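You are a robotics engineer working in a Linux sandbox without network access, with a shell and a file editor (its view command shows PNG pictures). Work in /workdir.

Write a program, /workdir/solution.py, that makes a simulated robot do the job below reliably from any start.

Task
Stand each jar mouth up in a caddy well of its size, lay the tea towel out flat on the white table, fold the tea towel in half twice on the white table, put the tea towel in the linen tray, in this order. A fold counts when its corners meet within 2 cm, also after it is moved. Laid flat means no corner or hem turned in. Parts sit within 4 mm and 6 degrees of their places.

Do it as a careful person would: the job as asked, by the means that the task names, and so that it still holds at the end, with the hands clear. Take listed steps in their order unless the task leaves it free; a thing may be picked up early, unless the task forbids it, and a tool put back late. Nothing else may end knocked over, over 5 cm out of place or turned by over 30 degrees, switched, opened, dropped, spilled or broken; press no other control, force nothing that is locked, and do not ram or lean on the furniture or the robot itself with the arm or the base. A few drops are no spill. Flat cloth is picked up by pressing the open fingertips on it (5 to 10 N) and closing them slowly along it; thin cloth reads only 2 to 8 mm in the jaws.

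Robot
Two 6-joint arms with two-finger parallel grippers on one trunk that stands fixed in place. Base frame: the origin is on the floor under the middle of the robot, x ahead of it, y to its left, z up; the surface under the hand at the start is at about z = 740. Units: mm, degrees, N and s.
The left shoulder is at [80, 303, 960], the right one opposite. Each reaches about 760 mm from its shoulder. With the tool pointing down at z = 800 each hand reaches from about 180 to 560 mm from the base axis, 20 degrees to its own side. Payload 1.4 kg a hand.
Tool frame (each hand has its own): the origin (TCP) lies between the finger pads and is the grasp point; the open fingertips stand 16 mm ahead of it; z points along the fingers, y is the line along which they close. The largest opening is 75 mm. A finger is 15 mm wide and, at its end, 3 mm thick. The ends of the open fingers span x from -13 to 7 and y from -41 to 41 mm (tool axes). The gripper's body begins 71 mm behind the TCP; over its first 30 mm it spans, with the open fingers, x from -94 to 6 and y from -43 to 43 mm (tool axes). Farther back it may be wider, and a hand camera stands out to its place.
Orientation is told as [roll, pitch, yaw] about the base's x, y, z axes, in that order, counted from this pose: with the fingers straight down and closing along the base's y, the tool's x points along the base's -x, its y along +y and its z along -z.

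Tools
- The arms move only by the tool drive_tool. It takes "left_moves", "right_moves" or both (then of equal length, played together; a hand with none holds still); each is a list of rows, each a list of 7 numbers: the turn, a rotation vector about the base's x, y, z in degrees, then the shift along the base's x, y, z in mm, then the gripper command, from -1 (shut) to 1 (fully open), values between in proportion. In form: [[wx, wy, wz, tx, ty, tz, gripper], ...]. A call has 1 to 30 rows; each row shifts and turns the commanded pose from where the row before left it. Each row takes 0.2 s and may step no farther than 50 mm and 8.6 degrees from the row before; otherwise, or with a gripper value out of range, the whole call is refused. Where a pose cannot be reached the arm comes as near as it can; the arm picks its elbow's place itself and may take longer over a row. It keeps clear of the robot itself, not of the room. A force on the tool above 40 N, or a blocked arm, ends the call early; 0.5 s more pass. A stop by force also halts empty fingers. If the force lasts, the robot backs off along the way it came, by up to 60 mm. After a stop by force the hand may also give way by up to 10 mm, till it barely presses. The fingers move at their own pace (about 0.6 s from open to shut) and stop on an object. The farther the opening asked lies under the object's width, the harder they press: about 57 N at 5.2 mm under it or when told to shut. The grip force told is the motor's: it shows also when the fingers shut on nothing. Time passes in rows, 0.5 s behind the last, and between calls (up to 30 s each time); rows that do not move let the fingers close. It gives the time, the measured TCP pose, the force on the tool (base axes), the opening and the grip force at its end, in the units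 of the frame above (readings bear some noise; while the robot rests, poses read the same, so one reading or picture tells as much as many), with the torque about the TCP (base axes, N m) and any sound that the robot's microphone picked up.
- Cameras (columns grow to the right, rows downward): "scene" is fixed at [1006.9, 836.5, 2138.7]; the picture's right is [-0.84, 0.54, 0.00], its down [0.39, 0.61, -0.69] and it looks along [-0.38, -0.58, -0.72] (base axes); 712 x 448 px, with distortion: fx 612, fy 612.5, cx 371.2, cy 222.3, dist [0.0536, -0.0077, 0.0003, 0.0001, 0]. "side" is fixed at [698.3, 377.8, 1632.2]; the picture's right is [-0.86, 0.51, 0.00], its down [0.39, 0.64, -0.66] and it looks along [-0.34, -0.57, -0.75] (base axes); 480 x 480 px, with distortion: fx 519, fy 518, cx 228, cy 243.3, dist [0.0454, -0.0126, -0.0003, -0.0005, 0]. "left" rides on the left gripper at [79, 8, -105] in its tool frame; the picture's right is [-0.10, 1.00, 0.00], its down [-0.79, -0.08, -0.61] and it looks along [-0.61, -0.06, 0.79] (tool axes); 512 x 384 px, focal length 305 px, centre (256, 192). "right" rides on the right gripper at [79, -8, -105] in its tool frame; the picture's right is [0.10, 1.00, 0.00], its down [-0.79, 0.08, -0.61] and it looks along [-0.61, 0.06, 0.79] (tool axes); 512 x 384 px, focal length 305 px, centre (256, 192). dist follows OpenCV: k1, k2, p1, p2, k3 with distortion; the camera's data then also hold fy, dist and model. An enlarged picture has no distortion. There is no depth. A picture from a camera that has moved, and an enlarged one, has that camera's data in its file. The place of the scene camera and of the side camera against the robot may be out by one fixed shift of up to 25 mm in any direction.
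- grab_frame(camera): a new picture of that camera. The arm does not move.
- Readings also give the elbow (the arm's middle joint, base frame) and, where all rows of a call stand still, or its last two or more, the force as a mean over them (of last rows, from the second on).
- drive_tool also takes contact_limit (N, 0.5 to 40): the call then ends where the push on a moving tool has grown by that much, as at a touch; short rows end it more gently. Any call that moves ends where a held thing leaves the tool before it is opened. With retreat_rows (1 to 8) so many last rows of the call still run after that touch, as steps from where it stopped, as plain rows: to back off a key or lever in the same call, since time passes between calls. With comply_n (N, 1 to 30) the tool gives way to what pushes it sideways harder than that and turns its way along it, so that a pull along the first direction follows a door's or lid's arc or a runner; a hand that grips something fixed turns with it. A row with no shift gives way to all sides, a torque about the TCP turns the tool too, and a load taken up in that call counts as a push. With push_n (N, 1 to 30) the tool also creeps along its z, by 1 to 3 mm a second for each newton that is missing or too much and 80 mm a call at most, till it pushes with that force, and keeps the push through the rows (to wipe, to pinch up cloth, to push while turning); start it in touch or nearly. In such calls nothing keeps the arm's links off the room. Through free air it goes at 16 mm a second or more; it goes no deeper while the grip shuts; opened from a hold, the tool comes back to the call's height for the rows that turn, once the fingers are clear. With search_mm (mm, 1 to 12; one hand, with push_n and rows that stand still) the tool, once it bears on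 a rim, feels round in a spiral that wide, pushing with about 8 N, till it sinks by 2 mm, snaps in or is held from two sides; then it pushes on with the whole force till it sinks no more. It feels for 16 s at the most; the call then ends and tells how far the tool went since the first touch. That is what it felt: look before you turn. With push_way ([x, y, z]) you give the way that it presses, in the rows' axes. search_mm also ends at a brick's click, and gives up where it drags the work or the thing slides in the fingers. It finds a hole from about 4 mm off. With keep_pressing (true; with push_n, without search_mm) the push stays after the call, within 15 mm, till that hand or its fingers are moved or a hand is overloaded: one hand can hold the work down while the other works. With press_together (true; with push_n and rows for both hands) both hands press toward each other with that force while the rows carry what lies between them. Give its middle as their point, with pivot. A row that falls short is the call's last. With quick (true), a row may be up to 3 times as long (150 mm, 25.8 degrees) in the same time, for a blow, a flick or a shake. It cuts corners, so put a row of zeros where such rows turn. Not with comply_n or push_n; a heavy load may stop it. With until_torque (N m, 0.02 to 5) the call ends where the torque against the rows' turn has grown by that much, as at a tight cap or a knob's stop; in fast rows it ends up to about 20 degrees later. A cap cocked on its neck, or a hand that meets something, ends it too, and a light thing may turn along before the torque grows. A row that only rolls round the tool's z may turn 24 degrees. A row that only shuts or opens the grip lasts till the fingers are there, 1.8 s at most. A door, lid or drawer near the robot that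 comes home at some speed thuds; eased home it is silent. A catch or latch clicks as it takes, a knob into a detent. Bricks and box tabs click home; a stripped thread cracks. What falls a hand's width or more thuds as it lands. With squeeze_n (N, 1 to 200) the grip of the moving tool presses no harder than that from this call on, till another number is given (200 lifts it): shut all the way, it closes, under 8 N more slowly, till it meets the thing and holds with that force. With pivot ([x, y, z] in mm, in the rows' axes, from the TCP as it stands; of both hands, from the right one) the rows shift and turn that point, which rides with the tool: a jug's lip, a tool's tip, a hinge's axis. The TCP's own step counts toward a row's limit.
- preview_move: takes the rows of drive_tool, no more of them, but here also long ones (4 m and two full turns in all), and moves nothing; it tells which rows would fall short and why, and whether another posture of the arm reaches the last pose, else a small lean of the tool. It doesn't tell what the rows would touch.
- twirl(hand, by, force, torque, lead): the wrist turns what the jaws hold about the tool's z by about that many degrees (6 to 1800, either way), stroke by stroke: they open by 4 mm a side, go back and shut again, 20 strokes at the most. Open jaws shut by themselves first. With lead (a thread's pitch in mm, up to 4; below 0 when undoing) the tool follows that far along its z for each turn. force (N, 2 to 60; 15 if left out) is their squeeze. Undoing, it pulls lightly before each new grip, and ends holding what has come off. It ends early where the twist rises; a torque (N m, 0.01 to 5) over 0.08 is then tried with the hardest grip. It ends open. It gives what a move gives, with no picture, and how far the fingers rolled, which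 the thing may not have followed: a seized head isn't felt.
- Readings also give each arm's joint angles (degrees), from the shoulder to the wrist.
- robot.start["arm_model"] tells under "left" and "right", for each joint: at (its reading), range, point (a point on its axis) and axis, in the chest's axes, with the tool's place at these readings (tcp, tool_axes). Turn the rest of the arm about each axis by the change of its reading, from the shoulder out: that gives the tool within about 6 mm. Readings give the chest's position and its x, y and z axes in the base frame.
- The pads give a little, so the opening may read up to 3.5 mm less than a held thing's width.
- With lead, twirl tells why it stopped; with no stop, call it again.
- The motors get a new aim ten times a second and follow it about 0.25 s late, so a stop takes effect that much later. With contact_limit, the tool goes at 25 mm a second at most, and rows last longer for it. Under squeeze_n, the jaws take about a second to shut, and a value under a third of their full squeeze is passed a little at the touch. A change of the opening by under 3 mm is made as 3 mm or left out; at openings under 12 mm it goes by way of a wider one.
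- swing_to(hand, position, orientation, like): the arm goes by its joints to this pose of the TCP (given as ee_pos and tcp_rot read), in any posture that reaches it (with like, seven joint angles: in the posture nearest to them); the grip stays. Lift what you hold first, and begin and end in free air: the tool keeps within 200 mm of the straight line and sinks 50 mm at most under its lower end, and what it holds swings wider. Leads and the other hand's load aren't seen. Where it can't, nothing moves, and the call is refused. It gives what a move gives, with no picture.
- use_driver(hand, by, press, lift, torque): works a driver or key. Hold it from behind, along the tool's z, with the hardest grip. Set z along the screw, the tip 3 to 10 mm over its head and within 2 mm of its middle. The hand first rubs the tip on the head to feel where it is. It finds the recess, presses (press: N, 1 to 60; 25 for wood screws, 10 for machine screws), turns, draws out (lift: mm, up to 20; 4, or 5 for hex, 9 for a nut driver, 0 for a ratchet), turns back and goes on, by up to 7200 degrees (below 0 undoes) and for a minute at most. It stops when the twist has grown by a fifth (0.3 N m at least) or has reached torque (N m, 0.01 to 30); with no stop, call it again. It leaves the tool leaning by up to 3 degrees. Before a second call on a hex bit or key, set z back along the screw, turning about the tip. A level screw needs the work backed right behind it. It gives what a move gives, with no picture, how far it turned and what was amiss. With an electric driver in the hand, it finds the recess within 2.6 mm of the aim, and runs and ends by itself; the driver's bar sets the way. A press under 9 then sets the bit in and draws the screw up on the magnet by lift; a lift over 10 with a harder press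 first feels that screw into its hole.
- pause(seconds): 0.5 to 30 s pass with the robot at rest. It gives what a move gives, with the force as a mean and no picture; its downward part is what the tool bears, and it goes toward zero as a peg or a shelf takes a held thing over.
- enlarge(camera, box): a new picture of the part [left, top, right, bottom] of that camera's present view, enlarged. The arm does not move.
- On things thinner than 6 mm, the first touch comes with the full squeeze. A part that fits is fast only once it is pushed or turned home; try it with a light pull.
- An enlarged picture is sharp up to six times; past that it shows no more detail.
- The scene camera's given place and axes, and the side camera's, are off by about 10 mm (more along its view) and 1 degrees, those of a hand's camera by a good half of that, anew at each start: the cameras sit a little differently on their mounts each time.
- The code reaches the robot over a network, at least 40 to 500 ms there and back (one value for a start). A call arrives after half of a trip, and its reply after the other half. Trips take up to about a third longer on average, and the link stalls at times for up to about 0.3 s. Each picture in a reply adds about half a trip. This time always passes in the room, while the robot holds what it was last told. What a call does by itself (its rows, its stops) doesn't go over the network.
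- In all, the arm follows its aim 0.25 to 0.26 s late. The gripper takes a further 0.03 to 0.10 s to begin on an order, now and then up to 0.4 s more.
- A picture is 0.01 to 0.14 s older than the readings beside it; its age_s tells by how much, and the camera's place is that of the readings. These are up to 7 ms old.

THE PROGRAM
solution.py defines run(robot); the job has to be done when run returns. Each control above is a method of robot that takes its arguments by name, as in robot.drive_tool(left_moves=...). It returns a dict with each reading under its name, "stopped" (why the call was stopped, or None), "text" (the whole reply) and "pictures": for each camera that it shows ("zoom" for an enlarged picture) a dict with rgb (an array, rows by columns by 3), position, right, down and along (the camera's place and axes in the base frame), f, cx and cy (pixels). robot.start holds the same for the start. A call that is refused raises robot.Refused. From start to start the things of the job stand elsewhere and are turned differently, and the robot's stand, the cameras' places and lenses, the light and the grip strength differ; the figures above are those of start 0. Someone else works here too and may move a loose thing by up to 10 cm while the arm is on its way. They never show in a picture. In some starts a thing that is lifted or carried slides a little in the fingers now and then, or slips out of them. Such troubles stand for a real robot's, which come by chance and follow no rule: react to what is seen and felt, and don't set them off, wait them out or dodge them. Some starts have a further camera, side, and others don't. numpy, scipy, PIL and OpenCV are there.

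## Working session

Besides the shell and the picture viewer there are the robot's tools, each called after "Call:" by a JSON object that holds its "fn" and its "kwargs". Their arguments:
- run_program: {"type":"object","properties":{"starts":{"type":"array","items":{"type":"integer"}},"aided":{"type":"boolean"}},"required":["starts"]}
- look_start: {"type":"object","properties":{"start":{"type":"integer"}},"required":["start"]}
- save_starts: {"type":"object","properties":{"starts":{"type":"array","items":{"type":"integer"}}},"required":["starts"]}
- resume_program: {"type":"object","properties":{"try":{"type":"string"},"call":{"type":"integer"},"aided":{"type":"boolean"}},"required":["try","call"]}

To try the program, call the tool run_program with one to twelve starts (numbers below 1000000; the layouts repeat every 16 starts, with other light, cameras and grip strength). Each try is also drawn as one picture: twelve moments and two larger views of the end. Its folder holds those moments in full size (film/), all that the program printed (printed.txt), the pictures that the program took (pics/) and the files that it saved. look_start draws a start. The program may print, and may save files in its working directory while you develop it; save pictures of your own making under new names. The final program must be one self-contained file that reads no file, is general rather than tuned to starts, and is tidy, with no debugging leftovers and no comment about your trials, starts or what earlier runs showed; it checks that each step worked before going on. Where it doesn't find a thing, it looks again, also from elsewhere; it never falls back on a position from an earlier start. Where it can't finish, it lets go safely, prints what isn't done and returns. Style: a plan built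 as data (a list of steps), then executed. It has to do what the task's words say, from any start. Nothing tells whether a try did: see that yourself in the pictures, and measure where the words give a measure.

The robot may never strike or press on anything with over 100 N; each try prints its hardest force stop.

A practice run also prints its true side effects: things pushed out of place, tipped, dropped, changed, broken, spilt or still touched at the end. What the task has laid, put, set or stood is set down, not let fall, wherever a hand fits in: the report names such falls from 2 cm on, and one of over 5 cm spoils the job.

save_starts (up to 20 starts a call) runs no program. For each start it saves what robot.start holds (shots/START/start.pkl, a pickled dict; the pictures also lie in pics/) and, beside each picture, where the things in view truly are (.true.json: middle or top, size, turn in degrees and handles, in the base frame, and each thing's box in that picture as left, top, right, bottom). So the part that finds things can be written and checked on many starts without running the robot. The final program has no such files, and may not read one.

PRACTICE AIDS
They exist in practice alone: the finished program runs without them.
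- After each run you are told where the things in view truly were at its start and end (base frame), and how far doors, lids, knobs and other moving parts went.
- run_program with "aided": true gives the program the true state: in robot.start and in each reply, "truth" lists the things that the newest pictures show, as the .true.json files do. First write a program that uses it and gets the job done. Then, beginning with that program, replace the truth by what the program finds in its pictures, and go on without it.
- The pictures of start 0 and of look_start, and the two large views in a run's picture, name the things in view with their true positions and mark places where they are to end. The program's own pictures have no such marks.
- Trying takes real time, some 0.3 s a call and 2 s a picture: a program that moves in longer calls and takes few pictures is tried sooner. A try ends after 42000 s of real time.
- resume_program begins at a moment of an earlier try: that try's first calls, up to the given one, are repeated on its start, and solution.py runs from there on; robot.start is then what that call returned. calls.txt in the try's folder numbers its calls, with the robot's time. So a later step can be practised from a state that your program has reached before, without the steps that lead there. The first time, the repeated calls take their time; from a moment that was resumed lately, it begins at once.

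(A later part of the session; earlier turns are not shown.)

View /workdir/runs/005_start2/film.png

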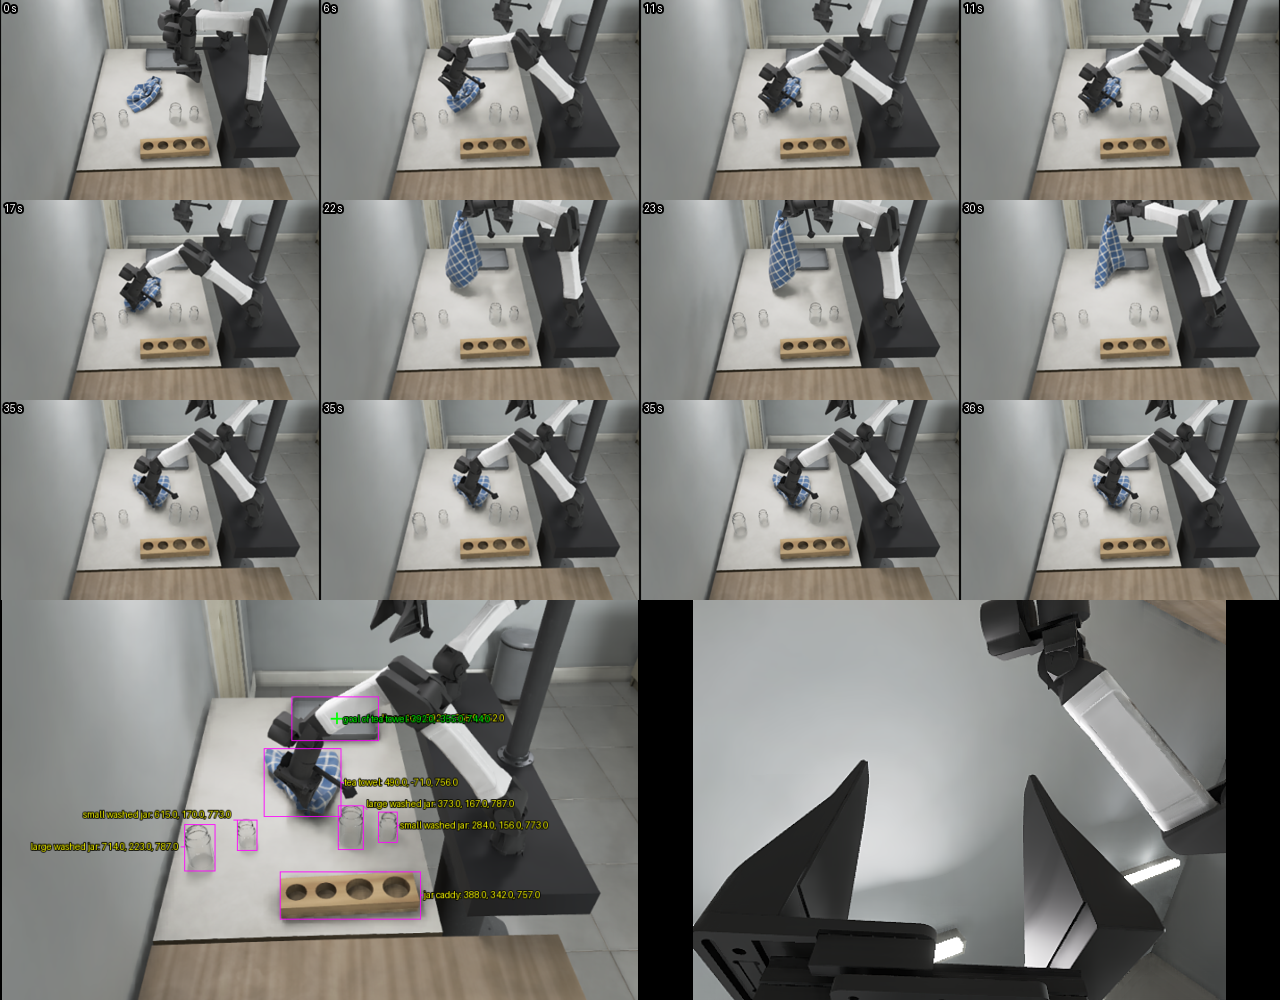

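```bash
cd /workdir
cat > dev/t21.py <<'E'
import lg,sol,pickle,numpy as np,time
from sol import *
from mont import mont
ims=[]
for n in (2,7,11,12,13,14):
    st,known=pickle.load(open(f'/workdir/runs/008_start{n}/survey.pk','rb'))
    V=lg.logviews(f'008_start{n}',st); g=Grid(st.room.table.middle,520,3); on=st.room.table.outside(g.points)<-10; o=''
    for i,v in list(V.items())[8:24]:
        sh=np.log(blur(v.rgb,.7)+12); t=g.map(v,sh[...,2]-sh[...,0],TABLE_Z); t=t[on&g.shown(v,TABLE_Z)]
        if len(t)<3000: continue
        m=np.median(t); b=t[t>m+.3]
        if len(b)>300: o+=' %s %.2f(%.2f) %.2f/%.2f'%(v.camera.name[:2],m,np.percentile(t[t<m+.3],95)-m,*(np.percentile(b,[15,50])-m))
    print(n,o[:250])
E
cd dev; python3 t21.py
```

```text
2  ri -0.32(0.29) 0.31/0.32 ri 0.02(0.12) 0.33/0.41 si -0.06(0.07) 0.34/0.44 sc -0.01(0.07) 0.34/0.43 si -0.06(0.07) 0.32/0.39 le -0.02(0.09) 0.34/0.46
7  ri -0.07(0.07) 0.33/0.41 ri -0.07(0.07) 0.33/0.44 sc -0.08(0.02) 0.35/0.46 si -0.12(0.02) 0.37/0.49 sc -0.08(0.07) 0.33/0.43 si -0.13(0.08) 0.33/0.41 le -0.11(0.09) 0.33/0.41
11  le -0.07(0.11) 0.34/0.45 ri 0.01(0.02) 0.35/0.46 ri 0.00(0.02) 0.38/0.49 ri 0.00(0.02) 0.33/0.41 ri 0.01(0.12) 0.35/0.46
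12  ri -0.03(0.04) 0.35/0.46 ri -0.03(0.13) 0.34/0.43 si -0.07(0.01) 0.35/0.49 sc -0.17(0.08) 0.33/0.42
13  le -0.09(0.16) 0.32/0.38 ri -0.09(0.10) 0.39/0.52 ri -0.11(0.11) 0.41/0.59 ri -0.09(0.08) 0.33/0.41 ri -0.07(0.11) 0.33/0.41 ri -0.09(0.10) 0.35/0.44 sc -0.09(0.03) 0.35/0.45 si -0.08(0.04) 0.35/0.45
14  ri -0.13(0.06) 0.34/0.44 ri -0.13(0.03) 0.35/0.47 ri -0.12(0.13) 0.34/0.45 sc -0.12(0.02) 0.45/0.59 si -0.10(0.05) 0.37/0.50 sc -0.12(0.08) 0.34/0.46 si -0.11(0.08) 0.33/0.42
```

```bash
cd /workdir; ls; wc -l src/*; ls dev runs
```

```text
build.py
dev
pics
runs
shots
solution.py
src
start0
view
   85 src/00_head.py
  184 src/10_arm.py
  136 src/20_rig.py
  144 src/30_view.py
  250 src/35_calib.py
  148 src/40_find.py
  108 src/42_jars_see.py
   99 src/43_close.py
   67 src/45_room.py
  131 src/50_station.py
  154 src/55_survey.py
  117 src/60_jar_plan.py
  242 src/62_jar_move.py
 1865 total
dev:
__pycache__
ed.py
fake.py
harness.py
kin.py
lg.py
mont.py
o.sh
pnp.pkl
sol.py
t1.py
t10.py
t11.py
t12.py
t13.py
t14.py
t15.py
t16.py
t17.py
t18.py
t19.py
t2.py
t20.py
t21.py
t3.py
t3b.py
t4.py
t5.py
t6.py
t7.py
t8.py
t9.py
truth.py
vis0.py
x_calib.py
x_jars.py
xbot.py

runs:
002_start2
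003_start10
003_start2
003_start5
003_start8
004_start10
004_start2
004_start8
005_start10
005_start2
005_start8
006_start0
006_start1
006_start10
006_start11
006_start13
006_start15
006_start2
006_start3
006_start4
006_start5
006_start6
006_start8
007_start12
007_start13
007_start14
007_start2
007_start7
007_start9
008_start11
008_start12
008_start13
008_start14
008_start2
008_start7
```

```bash
cd /workdir; cat src/00_head.py src/10_arm.py src/20_rig.py src/30_view.py
```

```text
"""Stands the jars in their caddy, then spreads the tea towel, folds it twice and puts it in the tray.

Lengths are in mm and angles in radians, unless a name says degrees. A pose is a pair of a
position and a rotation matrix, in the robot's base frame.
"""
import itertools
from dataclasses import dataclass
from functools import cache

import cv2
import numpy as np
from scipy.linalg import block_diag
from scipy.optimize import least_squares
from scipy.spatial.transform import Rotation

cv2.setNumThreads(1)

TABLE_Z = 740.0
UP = np.array([0.0, 0.0, 1.0])
DEG = np.pi / 180


class Trouble(Exception):
    """A step did not work out; the message says how."""


# ---------------------------------------------------------------------------------------- geometry

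def norm(v):
    return np.linalg.norm(v, axis=-1)


def unit(v):
    v = np.asarray(v, float)
    return v / np.maximum(norm(v), 1e-9)[..., None]


def at_height(point, z):
    """The point or points with the same x and y, at height z."""
    xy = np.asarray(point, float)[..., :2]
    return np.concatenate([xy, np.broadcast_to(z, xy.shape[:-1])[..., None]], axis=-1)


def heading(angle):
    return np.stack([np.cos(angle), np.sin(angle), np.zeros_like(angle, dtype=float)], axis=-1)


def bearing(v):
    return np.arctan2(v[..., 1], v[..., 0])


def wrap(angle, period=2 * np.pi):
    return (angle + period / 2) % period - period / 2


def turn_about(axis, angle):
    """Rotation matrices about the x (0), y (1) or z (2) axis."""
    angle = np.asarray(angle, float)
    i, j = (axis + 1) % 3, (axis + 2) % 3
    out = np.zeros(angle.shape + (3, 3))
    out[..., axis, axis] = 1
    out[..., i, i] = out[..., j, j] = np.cos(angle)
    out[..., j, i] = np.sin(angle)
    out[..., i, j] = -out[..., j, i]
    return out


def from_rotvec(v):
    return Rotation.from_rotvec(v).as_matrix()


def to_rotvec(matrix):
    return Rotation.from_matrix(matrix).as_rotvec()


def attitude(yaw, lean, roll=0.0):
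    """Tool axes with the fingers leaning from straight down toward the heading `yaw`."""
    return turn_about(2, yaw) @ turn_about(1, np.pi - np.asarray(lean)) @ turn_about(2, roll)


def outside_prism(beside, above):
    """Distance from an upright prism, given the distances beside and above it."""
    return np.hypot(np.maximum(beside, 0), np.maximum(above, 0)) + np.minimum(np.maximum(beside, above), 0)


# --------------------------------------------------------------------------------------------- arm

SHOULDER_OUT, UPPER_ARM, FOREARM, WRIST_LINK = 20.0, 264.0, 252.25, 74.0
FOREARM_BEND = 13.76 * DEG
WRIST_TO_TCP = np.array([44.0, 0.0, 166.4])
JOINT_LOW = np.array([-146, -86, 18, -87, -87, -117]) * DEG
JOINT_HIGH = np.array([146, 116, 172, 87, 87, 117]) * DEG
JOINT_RESERVE = np.array([6, 5, 12, 3, 5, 3]) * DEG
LEAST_WRIST_OUT = 80.0
STIFFNESS = np.array([80.0, 80.0, 80.0, 10.0, 10.0, 10.0])  # N m per radian of lag
FRICTION_LAG = np.array([0.35, 0.75, 0.5, 0.8, 0.8, 0.85]) * DEG
FRICTION_PER_LOAD = np.array([0, 0.05, 0.08, 0, 0, 0]) * DEG
GEAR_PLAY = np.array([0.19, 0.04, 0.05, 0.08, 0.06, 0.05]) * DEG
SAG_PER_LOAD = np.array([0, 0.05, 0.05, 0.45, 0.45, 0]) * DEG
FULL_OPENING = 75.0
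FINGERTIP = np.array([0.0, 0.0, 16.0])
CAMERA_MOUNT = {
    "left": (np.array([79.3, 7.9, -104.7]), from_rotvec(np.array([-28.45, -31.37, 91.73]) * DEG)),
    "right": (np.array([79.3, -7.9, -104.7]), from_rotvec(np.array([-30.55, -27.72, 81.1]) * DEG)),
}

# Balls (x, y, z, radius; tool axes) that cover the hand. A finger's y counts from its pad.
FINGER_BALLS = np.array([
    [-1, 1.5, 13, 3], [4, 2, 6, 3], [-11, 2, 5, 3], [2, 4, -12, 5], [-20, 4, -13, 5],
    [-1, 8, -34, 8], [-36, 8, -33, 8], [-6, 12, -58, 13], [-42, 12, -57, 13], [-80, 12, -61, 13]])
HAND_BALLS = np.array([
    [-20, -22, -85, 28], [-20, 22, -85, 28], [-68, -22, -85, 28], [-68, 22, -85, 28],
    [-50, 0, -122, 42], [-44, 0, -166, 36], [-44, 0, -205, 38],
    [88, 0, -117, 27], [52, 0, -126, 12], [18, 0, -136, 12]])
FINGER_COUNT = 2 * len(FINGER_BALLS)
HAND_COUNT = FINGER_COUNT + len(HAND_BALLS)

TRUNK_MIDDLE, TRUNK_HALF = np.array([57.0, 0.0]), np.array([123.0, 463.0])
TRUNK_BOTTOM, TRUNK_TOP = 838.0, 892.0
MAST_PLACE, MAST_RADIUS = np.array([-40.0, 0.0]), 35.0


class Arm:
    """Kinematics of one arm, with what has been learnt of its joints and its camera.

    Joint angles are the true ones unless a name says `read`. The motors' readings differ from
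    them by fixed offsets, by sag under gravity and by gear play.
    """

    def __init__(self, name, reading):
        self.name = name
        self.side = 1 if name == "left" else -1
        self.base = np.array([60.0, 300.0 * self.side, 960.0])
        self.offset = np.zeros(6)
        self.mount_error = np.zeros(6)
        self.sense = np.zeros(6)
        self.friction = np.ones(6)
        self.take(reading)
        self.aim = self.read.copy()
        self.opening = self.width

    def take(self, reading):
        position = np.array(reading[self.name + "_ee_pos"], float)
        turn = Rotation.from_euler("xyz", reading[self.name + "_tcp_rot"], degrees=True)
        self.read = self.inverse(position, turn.as_matrix() @ attitude(0, 0))
        self.angles = list(reading[self.name + "_joint angles"])
        self.width = reading[self.name + "_width"]
        self.grip_force = reading[self.name + "_grip_force"]
        self.force = np.array(reading[self.name + "_ft_force"], float)

    @property
    def joints(self):
        return self.to_true(self.read, self.sense)

    @property
    def pose(self):
        return self.forward(self.joints)

    @property
    def tip(self):
        position, axes = self.pose
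        return position + axes @ FINGERTIP

    def to_true(self, read, sense):
        return read + self.offset + SAG_PER_LOAD * self.gravity_load(read) - GEAR_PLAY * sense

    def to_read(self, joints, sense):
        return joints - self.offset - SAG_PER_LOAD * self.gravity_load(joints) + GEAR_PLAY * sense

    def dead_band(self, joints):
        """How far each joint trails its command while it moves."""
        return self.friction * (FRICTION_LAG + FRICTION_PER_LOAD * abs(self.gravity_load(joints)))

    def chain(self, q):
        """A point on each joint's axis, those axes, and the tool's pose."""
        q = np.moveaxis(np.asarray(q, float), -1, 0)
        swivel = turn_about(2, q[0])
        out, across = swivel[..., 0], swivel[..., 1]

        def link(length, pitch):
            return length * (np.sin(pitch)[..., None] * out + np.cos(pitch)[..., None] * UP)

        shoulder = self.base + SHOULDER_OUT * out
        elbow = shoulder + link(UPPER_ARM, q[1])
        wrist = elbow + link(FOREARM, q[1] + q[2] - FOREARM_BEND)
        pitched = swivel @ turn_about(1, q[1] + q[2] + q[3])
        hub = wrist + WRIST_LINK * pitched[..., 2]
        tool = pitched @ turn_about(0, q[4]) @ turn_about(2, q[5])
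        points = np.stack([self.base + 0 * out, shoulder, elbow, wrist, hub, hub], axis=-2)
        axes = np.stack([swivel[..., 2], across, across, across, pitched[..., 0], tool[..., 2]], -2)
        return points, axes, hub + tool @ WRIST_TO_TCP, tool

    def forward(self, q):
        return self.chain(q)[2:]

    def inverse(self, position, tool):
        """Joint angles for tool poses; the elbow comes out straight where they are too far."""
        hub = position - tool @ WRIST_TO_TCP - self.base
        swivel = bearing(hub)
        local = turn_about(2, -swivel) @ tool
        pitch = np.arctan2(local[..., 0, 2], local[..., 2, 2]) % (2 * np.pi)
        out = norm(hub[..., :2]) - SHOULDER_OUT - WRIST_LINK * np.sin(pitch)
        up = hub[..., 2] - WRIST_LINK * np.cos(pitch)
        cosine = (out ** 2 + up ** 2 - UPPER_ARM ** 2 - FOREARM ** 2) / (2 * UPPER_ARM * FOREARM)
        bend = np.arccos(np.clip(cosine, -1, 1))
        shoulder = np.arctan2(out, up) - np.arctan2(
            FOREARM * np.sin(bend), UPPER_ARM + FOREARM * np.cos(bend))
        elbow = bend + FOREARM_BEND
        return np.stack([swivel, shoulder, elbow, pitch - shoulder - elbow,
                         np.arcsin(np.clip(-local[..., 1, 2], -1, 1)),
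                         np.arctan2(local[..., 1, 0], local[..., 1, 1])], axis=-1)

    def reach_tip(self, tip, tool):
        """Joint angles that bring the point between the fingertips to `tip`."""
        return self.inverse(tip - tool @ FINGERTIP, tool)

    def slack(self, q):
        """The least angle that any joint has left of its working range; below 0 out of reach."""
        read = q - self.offset
        pitches = np.cumsum(read[..., 1:4], axis=-1) - [0, FOREARM_BEND, 0]
        wrist_out = SHOULDER_OUT + np.sin(pitches) @ [UPPER_ARM, FOREARM, WRIST_LINK]
        ranges = np.minimum(read - JOINT_LOW, JOINT_HIGH - read) - JOINT_RESERVE
        return np.minimum(ranges.min(axis=-1), (wrist_out - LEAST_WRIST_OUT) / UPPER_ARM)

    def jacobian(self, q, point):
        """How a point that rides on the tool shifts, and how the tool turns, with each joint."""
        points, axes, _, _ = self.chain(q)
        return np.vstack([np.cross(axes, point - points).T, axes.T])

    def gravity_load(self, q):
        """The torque of the arm's own weight on each joint, in N m."""
        points, axes, _, tool = self.chain(q)
        middles = (points[..., 1:4, :] + points[..., 2:5, :]) / 2
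        links = [(middles[..., 0, :], 1.5, 2), (middles[..., 1, :], 1.0, 3),
                 (middles[..., 2, :], 0.8, 4), (points[..., 4, :] + 70 * tool[..., 2], 0.8, 6)]
        load = np.zeros(np.shape(q))
        for middle, mass, carriers in links:
            moment = np.cross(middle[..., None, :] - points, -9.81e-3 * mass * UP)
            load[..., :carriers] += (moment * axes).sum(axis=-1)[..., :carriers]
        return load

    def camera_in_tool(self):
        place, axes = CAMERA_MOUNT[self.name]
        return place + self.mount_error[:3], from_rotvec(self.mount_error[3:]) @ axes

    def camera(self, q):
        position, tool = self.forward(q)
        place, axes = self.camera_in_tool()
        return position + tool @ place, tool @ axes

    def balls(self, q, opening):
        """Centres and radii of balls that cover the fingers, the hand and the arm, in this order."""
        points, axes, position, tool = self.chain(q)
        finger = FINGER_BALLS + [0, opening / 2, 0, 0]
        hand = np.vstack([finger, finger * [1, -1, 1, 1], HAND_BALLS])
        shoulder, elbow, wrist, hub = np.moveaxis(points[..., 1:5, :], -2, 0)
        crest = elbow + 55 * unit(np.cross(wrist - elbow, axes[..., 2, :]))
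        limb = [hub - 65 * axes[..., 4, :]]
        limb += [wrist + t * (crest - wrist) for t in np.linspace(0, 1, 6)]
        limb += [elbow + t * (shoulder - elbow) for t in np.linspace(0, 0.6, 4)]
        centres = position[..., None, :] + hand[:, :3] @ np.swapaxes(tool, -1, -2)
        return (np.concatenate([centres, np.stack(limb, axis=-2)], axis=-2),
                np.concatenate([hand[:, 3], np.full(len(limb), 46.0)]))

    def own_gap(self, centres, radii):
        """Distance from the hand to the arm's own shoulder."""
        return (norm(centres - self.base) - radii)[..., :HAND_COUNT].min(axis=-1) - 80


# ------------------------------------------------------------------------------------------ motion

ROW_SHIFT, ROW_TURN, ROWS_PER_CALL = 48.0, 8.3 * DEG, 30


def row_lengths(arm, joints):
    """The length of each step of a joint path, in rows at full speed."""
    position, tool = arm.forward(joints)
    turn = norm(to_rotvec(tool[1:] @ np.swapaxes(tool[:-1], 1, 2)))
    swing = abs(np.diff(joints, axis=0)).max(axis=1) / 1.3
    return np.maximum(norm(np.diff(position, axis=0)) / ROW_SHIFT, np.maximum(turn, swing) / ROW_TURN)


def resample(values, stations, wanted):
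    return np.stack([np.interp(wanted, stations, column) for column in np.transpose(values)], axis=1)


class Rig:
    """Moves the two arms along joint paths, making up for the friction of their soft joints."""

    def __init__(self, robot):
        self.robot = robot
        self.arms = [Arm(name, robot.start) for name in ("left", "right")]

    def other(self, arm):
        return self.arms[arm is self.arms[0]]

    def call(self, control, **arguments):
        try:
            reply = getattr(self.robot, control)(**arguments)
        except self.robot.Refused as refusal:
            raise Trouble(f"{control} was refused: {refusal}") from refusal
        if "left_ee_pos" in reply:
            for arm in self.arms:
                arm.take(reply)
        return reply

    def send(self, aims, **options):
        """Commands, for each arm, a series of joint aims (as read), one row each."""
        series = {arm: np.vstack([arm.aim, np.clip(a, JOINT_LOW, JOINT_HIGH)])
                  for arm, a in aims.items()}
        while True:
            lengths = np.max([row_lengths(arm, s) for arm, s in series.items()], axis=0)
            if lengths.max() <= 1:
                break
            steps = np.hstack([0] + [i + np.arange(1, n + 1) / n for i, n in enumerate(lengths // 1 + 1)])
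            series = {arm: resample(s, np.arange(len(s)), steps) for arm, s in series.items()}
        for first in range(0, len(lengths), ROWS_PER_CALL):
            parts = {arm: s[first:first + ROWS_PER_CALL + 1] for arm, s in series.items()}
            moves = {arm.name + "_moves": self.rows(arm, part) for arm, part in parts.items()}
            reply = self.call("drive_tool", **moves, **options)
            for arm, part in parts.items():
                arm.aim = part[-1]
            fault = reply["stopped"] or next((key for key in reply if "out of reach" in key), None)
            if fault:
                for arm in parts:
                    self.resync(arm)
                if reply["stopped"] or max(abs(arm.read - s[-1]).max() for arm, s in series.items()) > 5 * DEG:
                    raise Trouble(f"a move fell short: {fault}")
                break

    @staticmethod
    def rows(arm, aims):
        position, tool = arm.forward(aims)
        turns = to_rotvec(tool[1:] @ np.swapaxes(tool[:-1], 1, 2)) / DEG
        grip = np.clip(2 * arm.opening / FULL_OPENING - 1, -1, 1)
        return np.column_stack([turns, np.diff(position, axis=0), np.full(len(turns), grip)]).tolist()

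    def follow(self, paths, speed=1.0, press=0.0, rest=1):
        """Runs equally long joint paths together; `press` is a downward force at their end."""
        paths = {arm: np.vstack([arm.joints, path]) for arm, path in paths.items()}
        lengths = np.max([row_lengths(arm, path) for arm, path in paths.items()], axis=0)
        stations = np.concatenate([[0], np.cumsum(lengths + 1e-6)])
        pace = np.concatenate([[0.6], np.ones(int(stations[-1] / (0.92 * speed))), [0.55, 0.2]])
        wanted = stations[-1] * np.cumsum(pace) / pace.sum()
        aims, steady = {}, {}
        for arm, path in paths.items():
            joints = resample(path, stations, wanted)
            senses = self.senses(path[0], joints, arm.sense)
            aim = arm.to_read(joints, senses) + senses * arm.dead_band(joints)
            torque = arm.jacobian(joints[-1], arm.forward(joints[-1])[0])[2] * -press / 1000
            aims[arm] = np.vstack([aim] + [aim[-1] + torque / STIFFNESS] * rest)
            arm.sense = senses[-1]
            steady[arm] = (joints[-1] - joints[max(len(joints) - 6, 0)]) * arm.sense > 3 * DEG
        self.send(aims)
        if not press:
            for arm, moved in steady.items():
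                ratio = (arm.aim - arm.read) * arm.sense / arm.dead_band(arm.read)
                arm.friction[moved] *= np.clip(ratio[moved], 0.6, 1.6) ** 0.2

    @staticmethod
    def senses(start, joints, sense):
        """The direction in which each joint is travelling at each point of a path."""
        farthest, senses = start, []
        for q in joints:
            sense = np.where(abs(q - farthest) > 0.08 * DEG, np.sign(q - farthest), sense)
            farthest = np.where((q - farthest) * sense > 0, q, farthest)
            senses.append(sense)
        return np.array(senses)

    def settle(self, goals, within=1.0, point=FINGERTIP, tries=4):
        """Nudges sticking joints till a point on each tool is that near to where it should be."""
        for _ in range(tries):
            aims = {}
            for arm, goal in goals.items():
                (position, tool), (wanted, axes) = arm.pose, arm.forward(goal)
                error = goal - arm.joints
                near = norm(position + tool @ point - wanted - axes @ point) < within
                if near and abs(error).max() < within * 0.8 * DEG:
                    continue
                moving = abs(error) > 0.07 * DEG
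                sense = np.where(moving, np.sign(error), arm.sense)
                reversal = (sense - arm.sense) * (0.85 * arm.dead_band(goal) + GEAR_PLAY)
                aims[arm] = [arm.aim + moving * error + reversal] * 2
                arm.sense = sense
            if not aims:
                return
            self.send(aims)

    def set_jaws(self, openings, **options):
        for arm, opening in openings.items():
            arm.opening = opening
        self.send({arm: [arm.aim] * 2 for arm in openings}, **options)

    def resync(self, arm):
        """Makes the command known again after a call that has shifted it by itself."""
        position, tool = arm.forward(arm.read)
        angles = Rotation.from_matrix(tool @ attitude(0, 0).T).as_euler("xyz", degrees=True)
        arm.aim, arm.sense = arm.read.copy(), np.zeros(6)
        self.call("swing_to", hand=arm.name, position=position.tolist(), orientation=angles.tolist(),
                  like=arm.angles)

    def wait(self, seconds):
        self.call("pause", seconds=seconds)


# ---------------------------------------------------------------------------------------- pictures

def picture_pose(picture):
    left, _, right = np.linalg.svd(np.array([picture[k] for k in ("right", "down", "along")]).T)
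    return np.array(picture["position"], float), left @ right


def sample(image, pixels, outside=np.nan):
    """The image's values at pixel positions, which are given in an array of any shape."""
    shape = pixels.shape[:-1]
    grid = np.clip(pixels, -1e4, 1e4).astype(np.float32).reshape(-1, shape[-1], 2)
    values = cv2.remap(image, grid, None, cv2.INTER_LINEAR, borderValue=(outside,) * 4)
    return values.reshape(shape + image.shape[2:])


def blur(image, sigma):
    return cv2.GaussianBlur(image.astype(np.float32), (0, 0), sigma)


def disc(radius):
    size = 2 * max(int(round(radius)), 1) + 1
    return cv2.getStructuringElement(cv2.MORPH_ELLIPSE, (size, size))


class Camera:
    """A camera that is fixed in the room or, with `arm`, rides on a hand."""

    def __init__(self, name, picture, arm=None):
        self.name, self.arm = name, arm
        self.given_pose = picture_pose(picture)
        self.focal, self.centre = picture["f"], np.array([picture["cx"], picture["cy"]])
        self.size = np.array(picture["rgb"].shape[1::-1])
        self.error = np.zeros(6)

    def pose(self, read=None, sense=None):
        if self.arm:
            joints = self.arm.joints if read is None else self.arm.to_true(read, sense)
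            return self.arm.camera(joints)
        position, axes = self.given_pose
        return position + axes @ self.error[:3], axes @ from_rotvec(self.error[3:])

    def pixels(self, points, pose):
        """Where points show in the whole picture, from one camera pose or from many."""
        position, axes = pose
        local = (points - position[..., None, :]) @ axes
        return self.centre + self.focal * local[..., :2] / np.maximum(local[..., 2:], 1.0)

    def clear_of_fingers(self, points, pose, margin=15):
        """Which points a hand's camera shows past its own fingers."""
        column, row = np.moveaxis(self.pixels(points, pose), -1, 0)
        beside = abs(column - self.centre[0])
        lowest = 150 + np.where(beside < 55, 120, np.maximum(beside - 110, 0))
        return (beside < self.centre[0] - margin) & (row > margin) & (row < lowest)


class View:
    """An undistorted picture with the pose of its camera and the places of the arms in it."""

    def __init__(self, camera, picture, arms):
        self.camera, self.rgb = camera, np.asarray(picture["rgb"], np.uint8)
        self.focal, self.centre = picture["f"], np.array([picture["cx"], picture["cy"]]) - 0.5
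        self.size = np.array(self.rgb.shape[1::-1])
        self.filled = np.ones(self.rgb.shape[:2], np.uint8)
        if picture.get("dist") is not None:
            ideal = np.array([[self.focal, 0, self.centre[0]], [0, self.focal, self.centre[1]], UP])
            lens = ideal.copy()
            lens[1, 1] = picture["fy"]
            self.rgb, self.filled = (cv2.undistort(image, lens, np.array(picture["dist"], float), None, ideal)
                                     for image in (self.rgb, self.filled))
        self.postures = [(arm, arm.read, arm.sense, arm.width) for arm in arms]
        self.posture = ()
        if camera.arm:
            (position, axes), (place, mount) = picture_pose(picture), CAMERA_MOUNT[camera.name]
            tool = axes @ mount.T
            self.posture = (camera.arm.inverse(position - tool @ place, tool), camera.arm.sense)
        self.refresh()

    def refresh(self):
        """Takes over the latest calibration."""
        self.position, self.axes = self.camera.pose(*self.posture)
        return self

    def depth(self, points):
        return (points - self.position) @ self.axes[:, 2]

    def scale(self, point):
        """Pixels to the mm at a point."""
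        return self.focal / max(self.depth(point), 1.0)

    def project(self, points):
        local = (points - self.position) @ self.axes
        return self.centre + self.focal * local[..., :2] / np.maximum(local[..., 2:], 1e-2)

    def shows(self, point):
        return self.depth(point) > 40 and (abs(2 * self.project(point) - self.size) < self.size).all()

    def rays(self, pixels):
        return at_height((np.asarray(pixels, float) - self.centre) / self.focal, 1.0) @ self.axes.T

    def on_plane(self, pixels, z):
        rays = self.rays(pixels)
        return self.position + rays * (z - self.position[2]) / np.minimum(rays[..., 2:], -1e-3)

    def unhidden(self):
        """1 where the picture shows the room, 0 where the robot may be in the way."""
        rim = heading(np.arange(0, 2 * np.pi, np.pi / 4))[:, :2] @ self.axes[:, :2].T
        slab = np.stack(np.meshgrid(np.linspace(-1, 1, 5), np.linspace(-1, 1, 15)), -1) * TRUNK_HALF
        mast = np.linspace(at_height(MAST_PLACE, TRUNK_TOP), at_height(MAST_PLACE, 1500.0), 8)
        bodies = [np.array([at_height(TRUNK_MIDDLE + slab, z) for z in (TRUNK_BOTTOM, TRUNK_TOP)]),
                  mast[:, None] + MAST_RADIUS * rim]
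        for arm, read, sense, width in self.postures:
            centres, radii = arm.balls(arm.to_true(read, sense), width)
            parts = [range(7), range(5, 10), range(10, 17), range(15, 20), range(20, 24)]
            if arm is not self.camera.arm:
                parts += [range(20, 27), range(27, 30), (25, 26, 30, 31), range(31, 37), range(36, 41)]
                bodies.append(np.array([centres[-1], arm.base - 40 * UP])[:, None] + 46 * rim)
            bodies += [centres[part, None] + (radii[part, None, None] + 3) * rim for part in map(list, parts)]
        mask = cv2.erode(self.filled, disc(2))
        for body in bodies:
            body = body[self.depth(body) > 15]
            if len(body) > 2:
                cv2.fillConvexPoly(mask, cv2.convexHull(self.project(body).astype(np.int32)), 0)
        return mask.astype(np.float32)

    def find_edges(self, image, points, normals, reach):
        """Looks across an outline for the steepest drop in brightness, going outward.

        The outline is level; `normals` point out of it. Returns the pixels found, the outline's
        normals in the picture and the strength of each edge (0 where there is none).
        """
        pixels = self.project(points)
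        along = unit(self.project(points + 0.5 * np.cross(normals, UP)) - pixels)
        across = along[:, ::-1] * [-1, 1]
        across *= np.sign(((self.project(points + 0.5 * normals) - pixels) * across).sum(1))[:, None]
        offsets = np.arange(-np.ceil(reach) - 1, np.ceil(reach) + 1.1, 0.5)
        profile = sample(image, pixels[:, None] + offsets[:, None] * across[:, None])
        drop = np.nan_to_num(profile[:, :-2] - profile[:, 2:])
        best = drop[:, 1:-1].argmax(axis=1) + 1
        before, peak, after = (drop[np.arange(len(best)), best + i] for i in (-1, 0, 1))
        valid = ~np.isnan(profile).any(axis=1) & (peak >= np.maximum(before, after))
        shift = offsets[best + 1] + 0.25 * (before - after) / np.minimum(before - 2 * peak + after, -1e-6)
        return pixels + (shift * valid)[:, None] * across, across, peak * valid * (self.depth(points) > 40)
```

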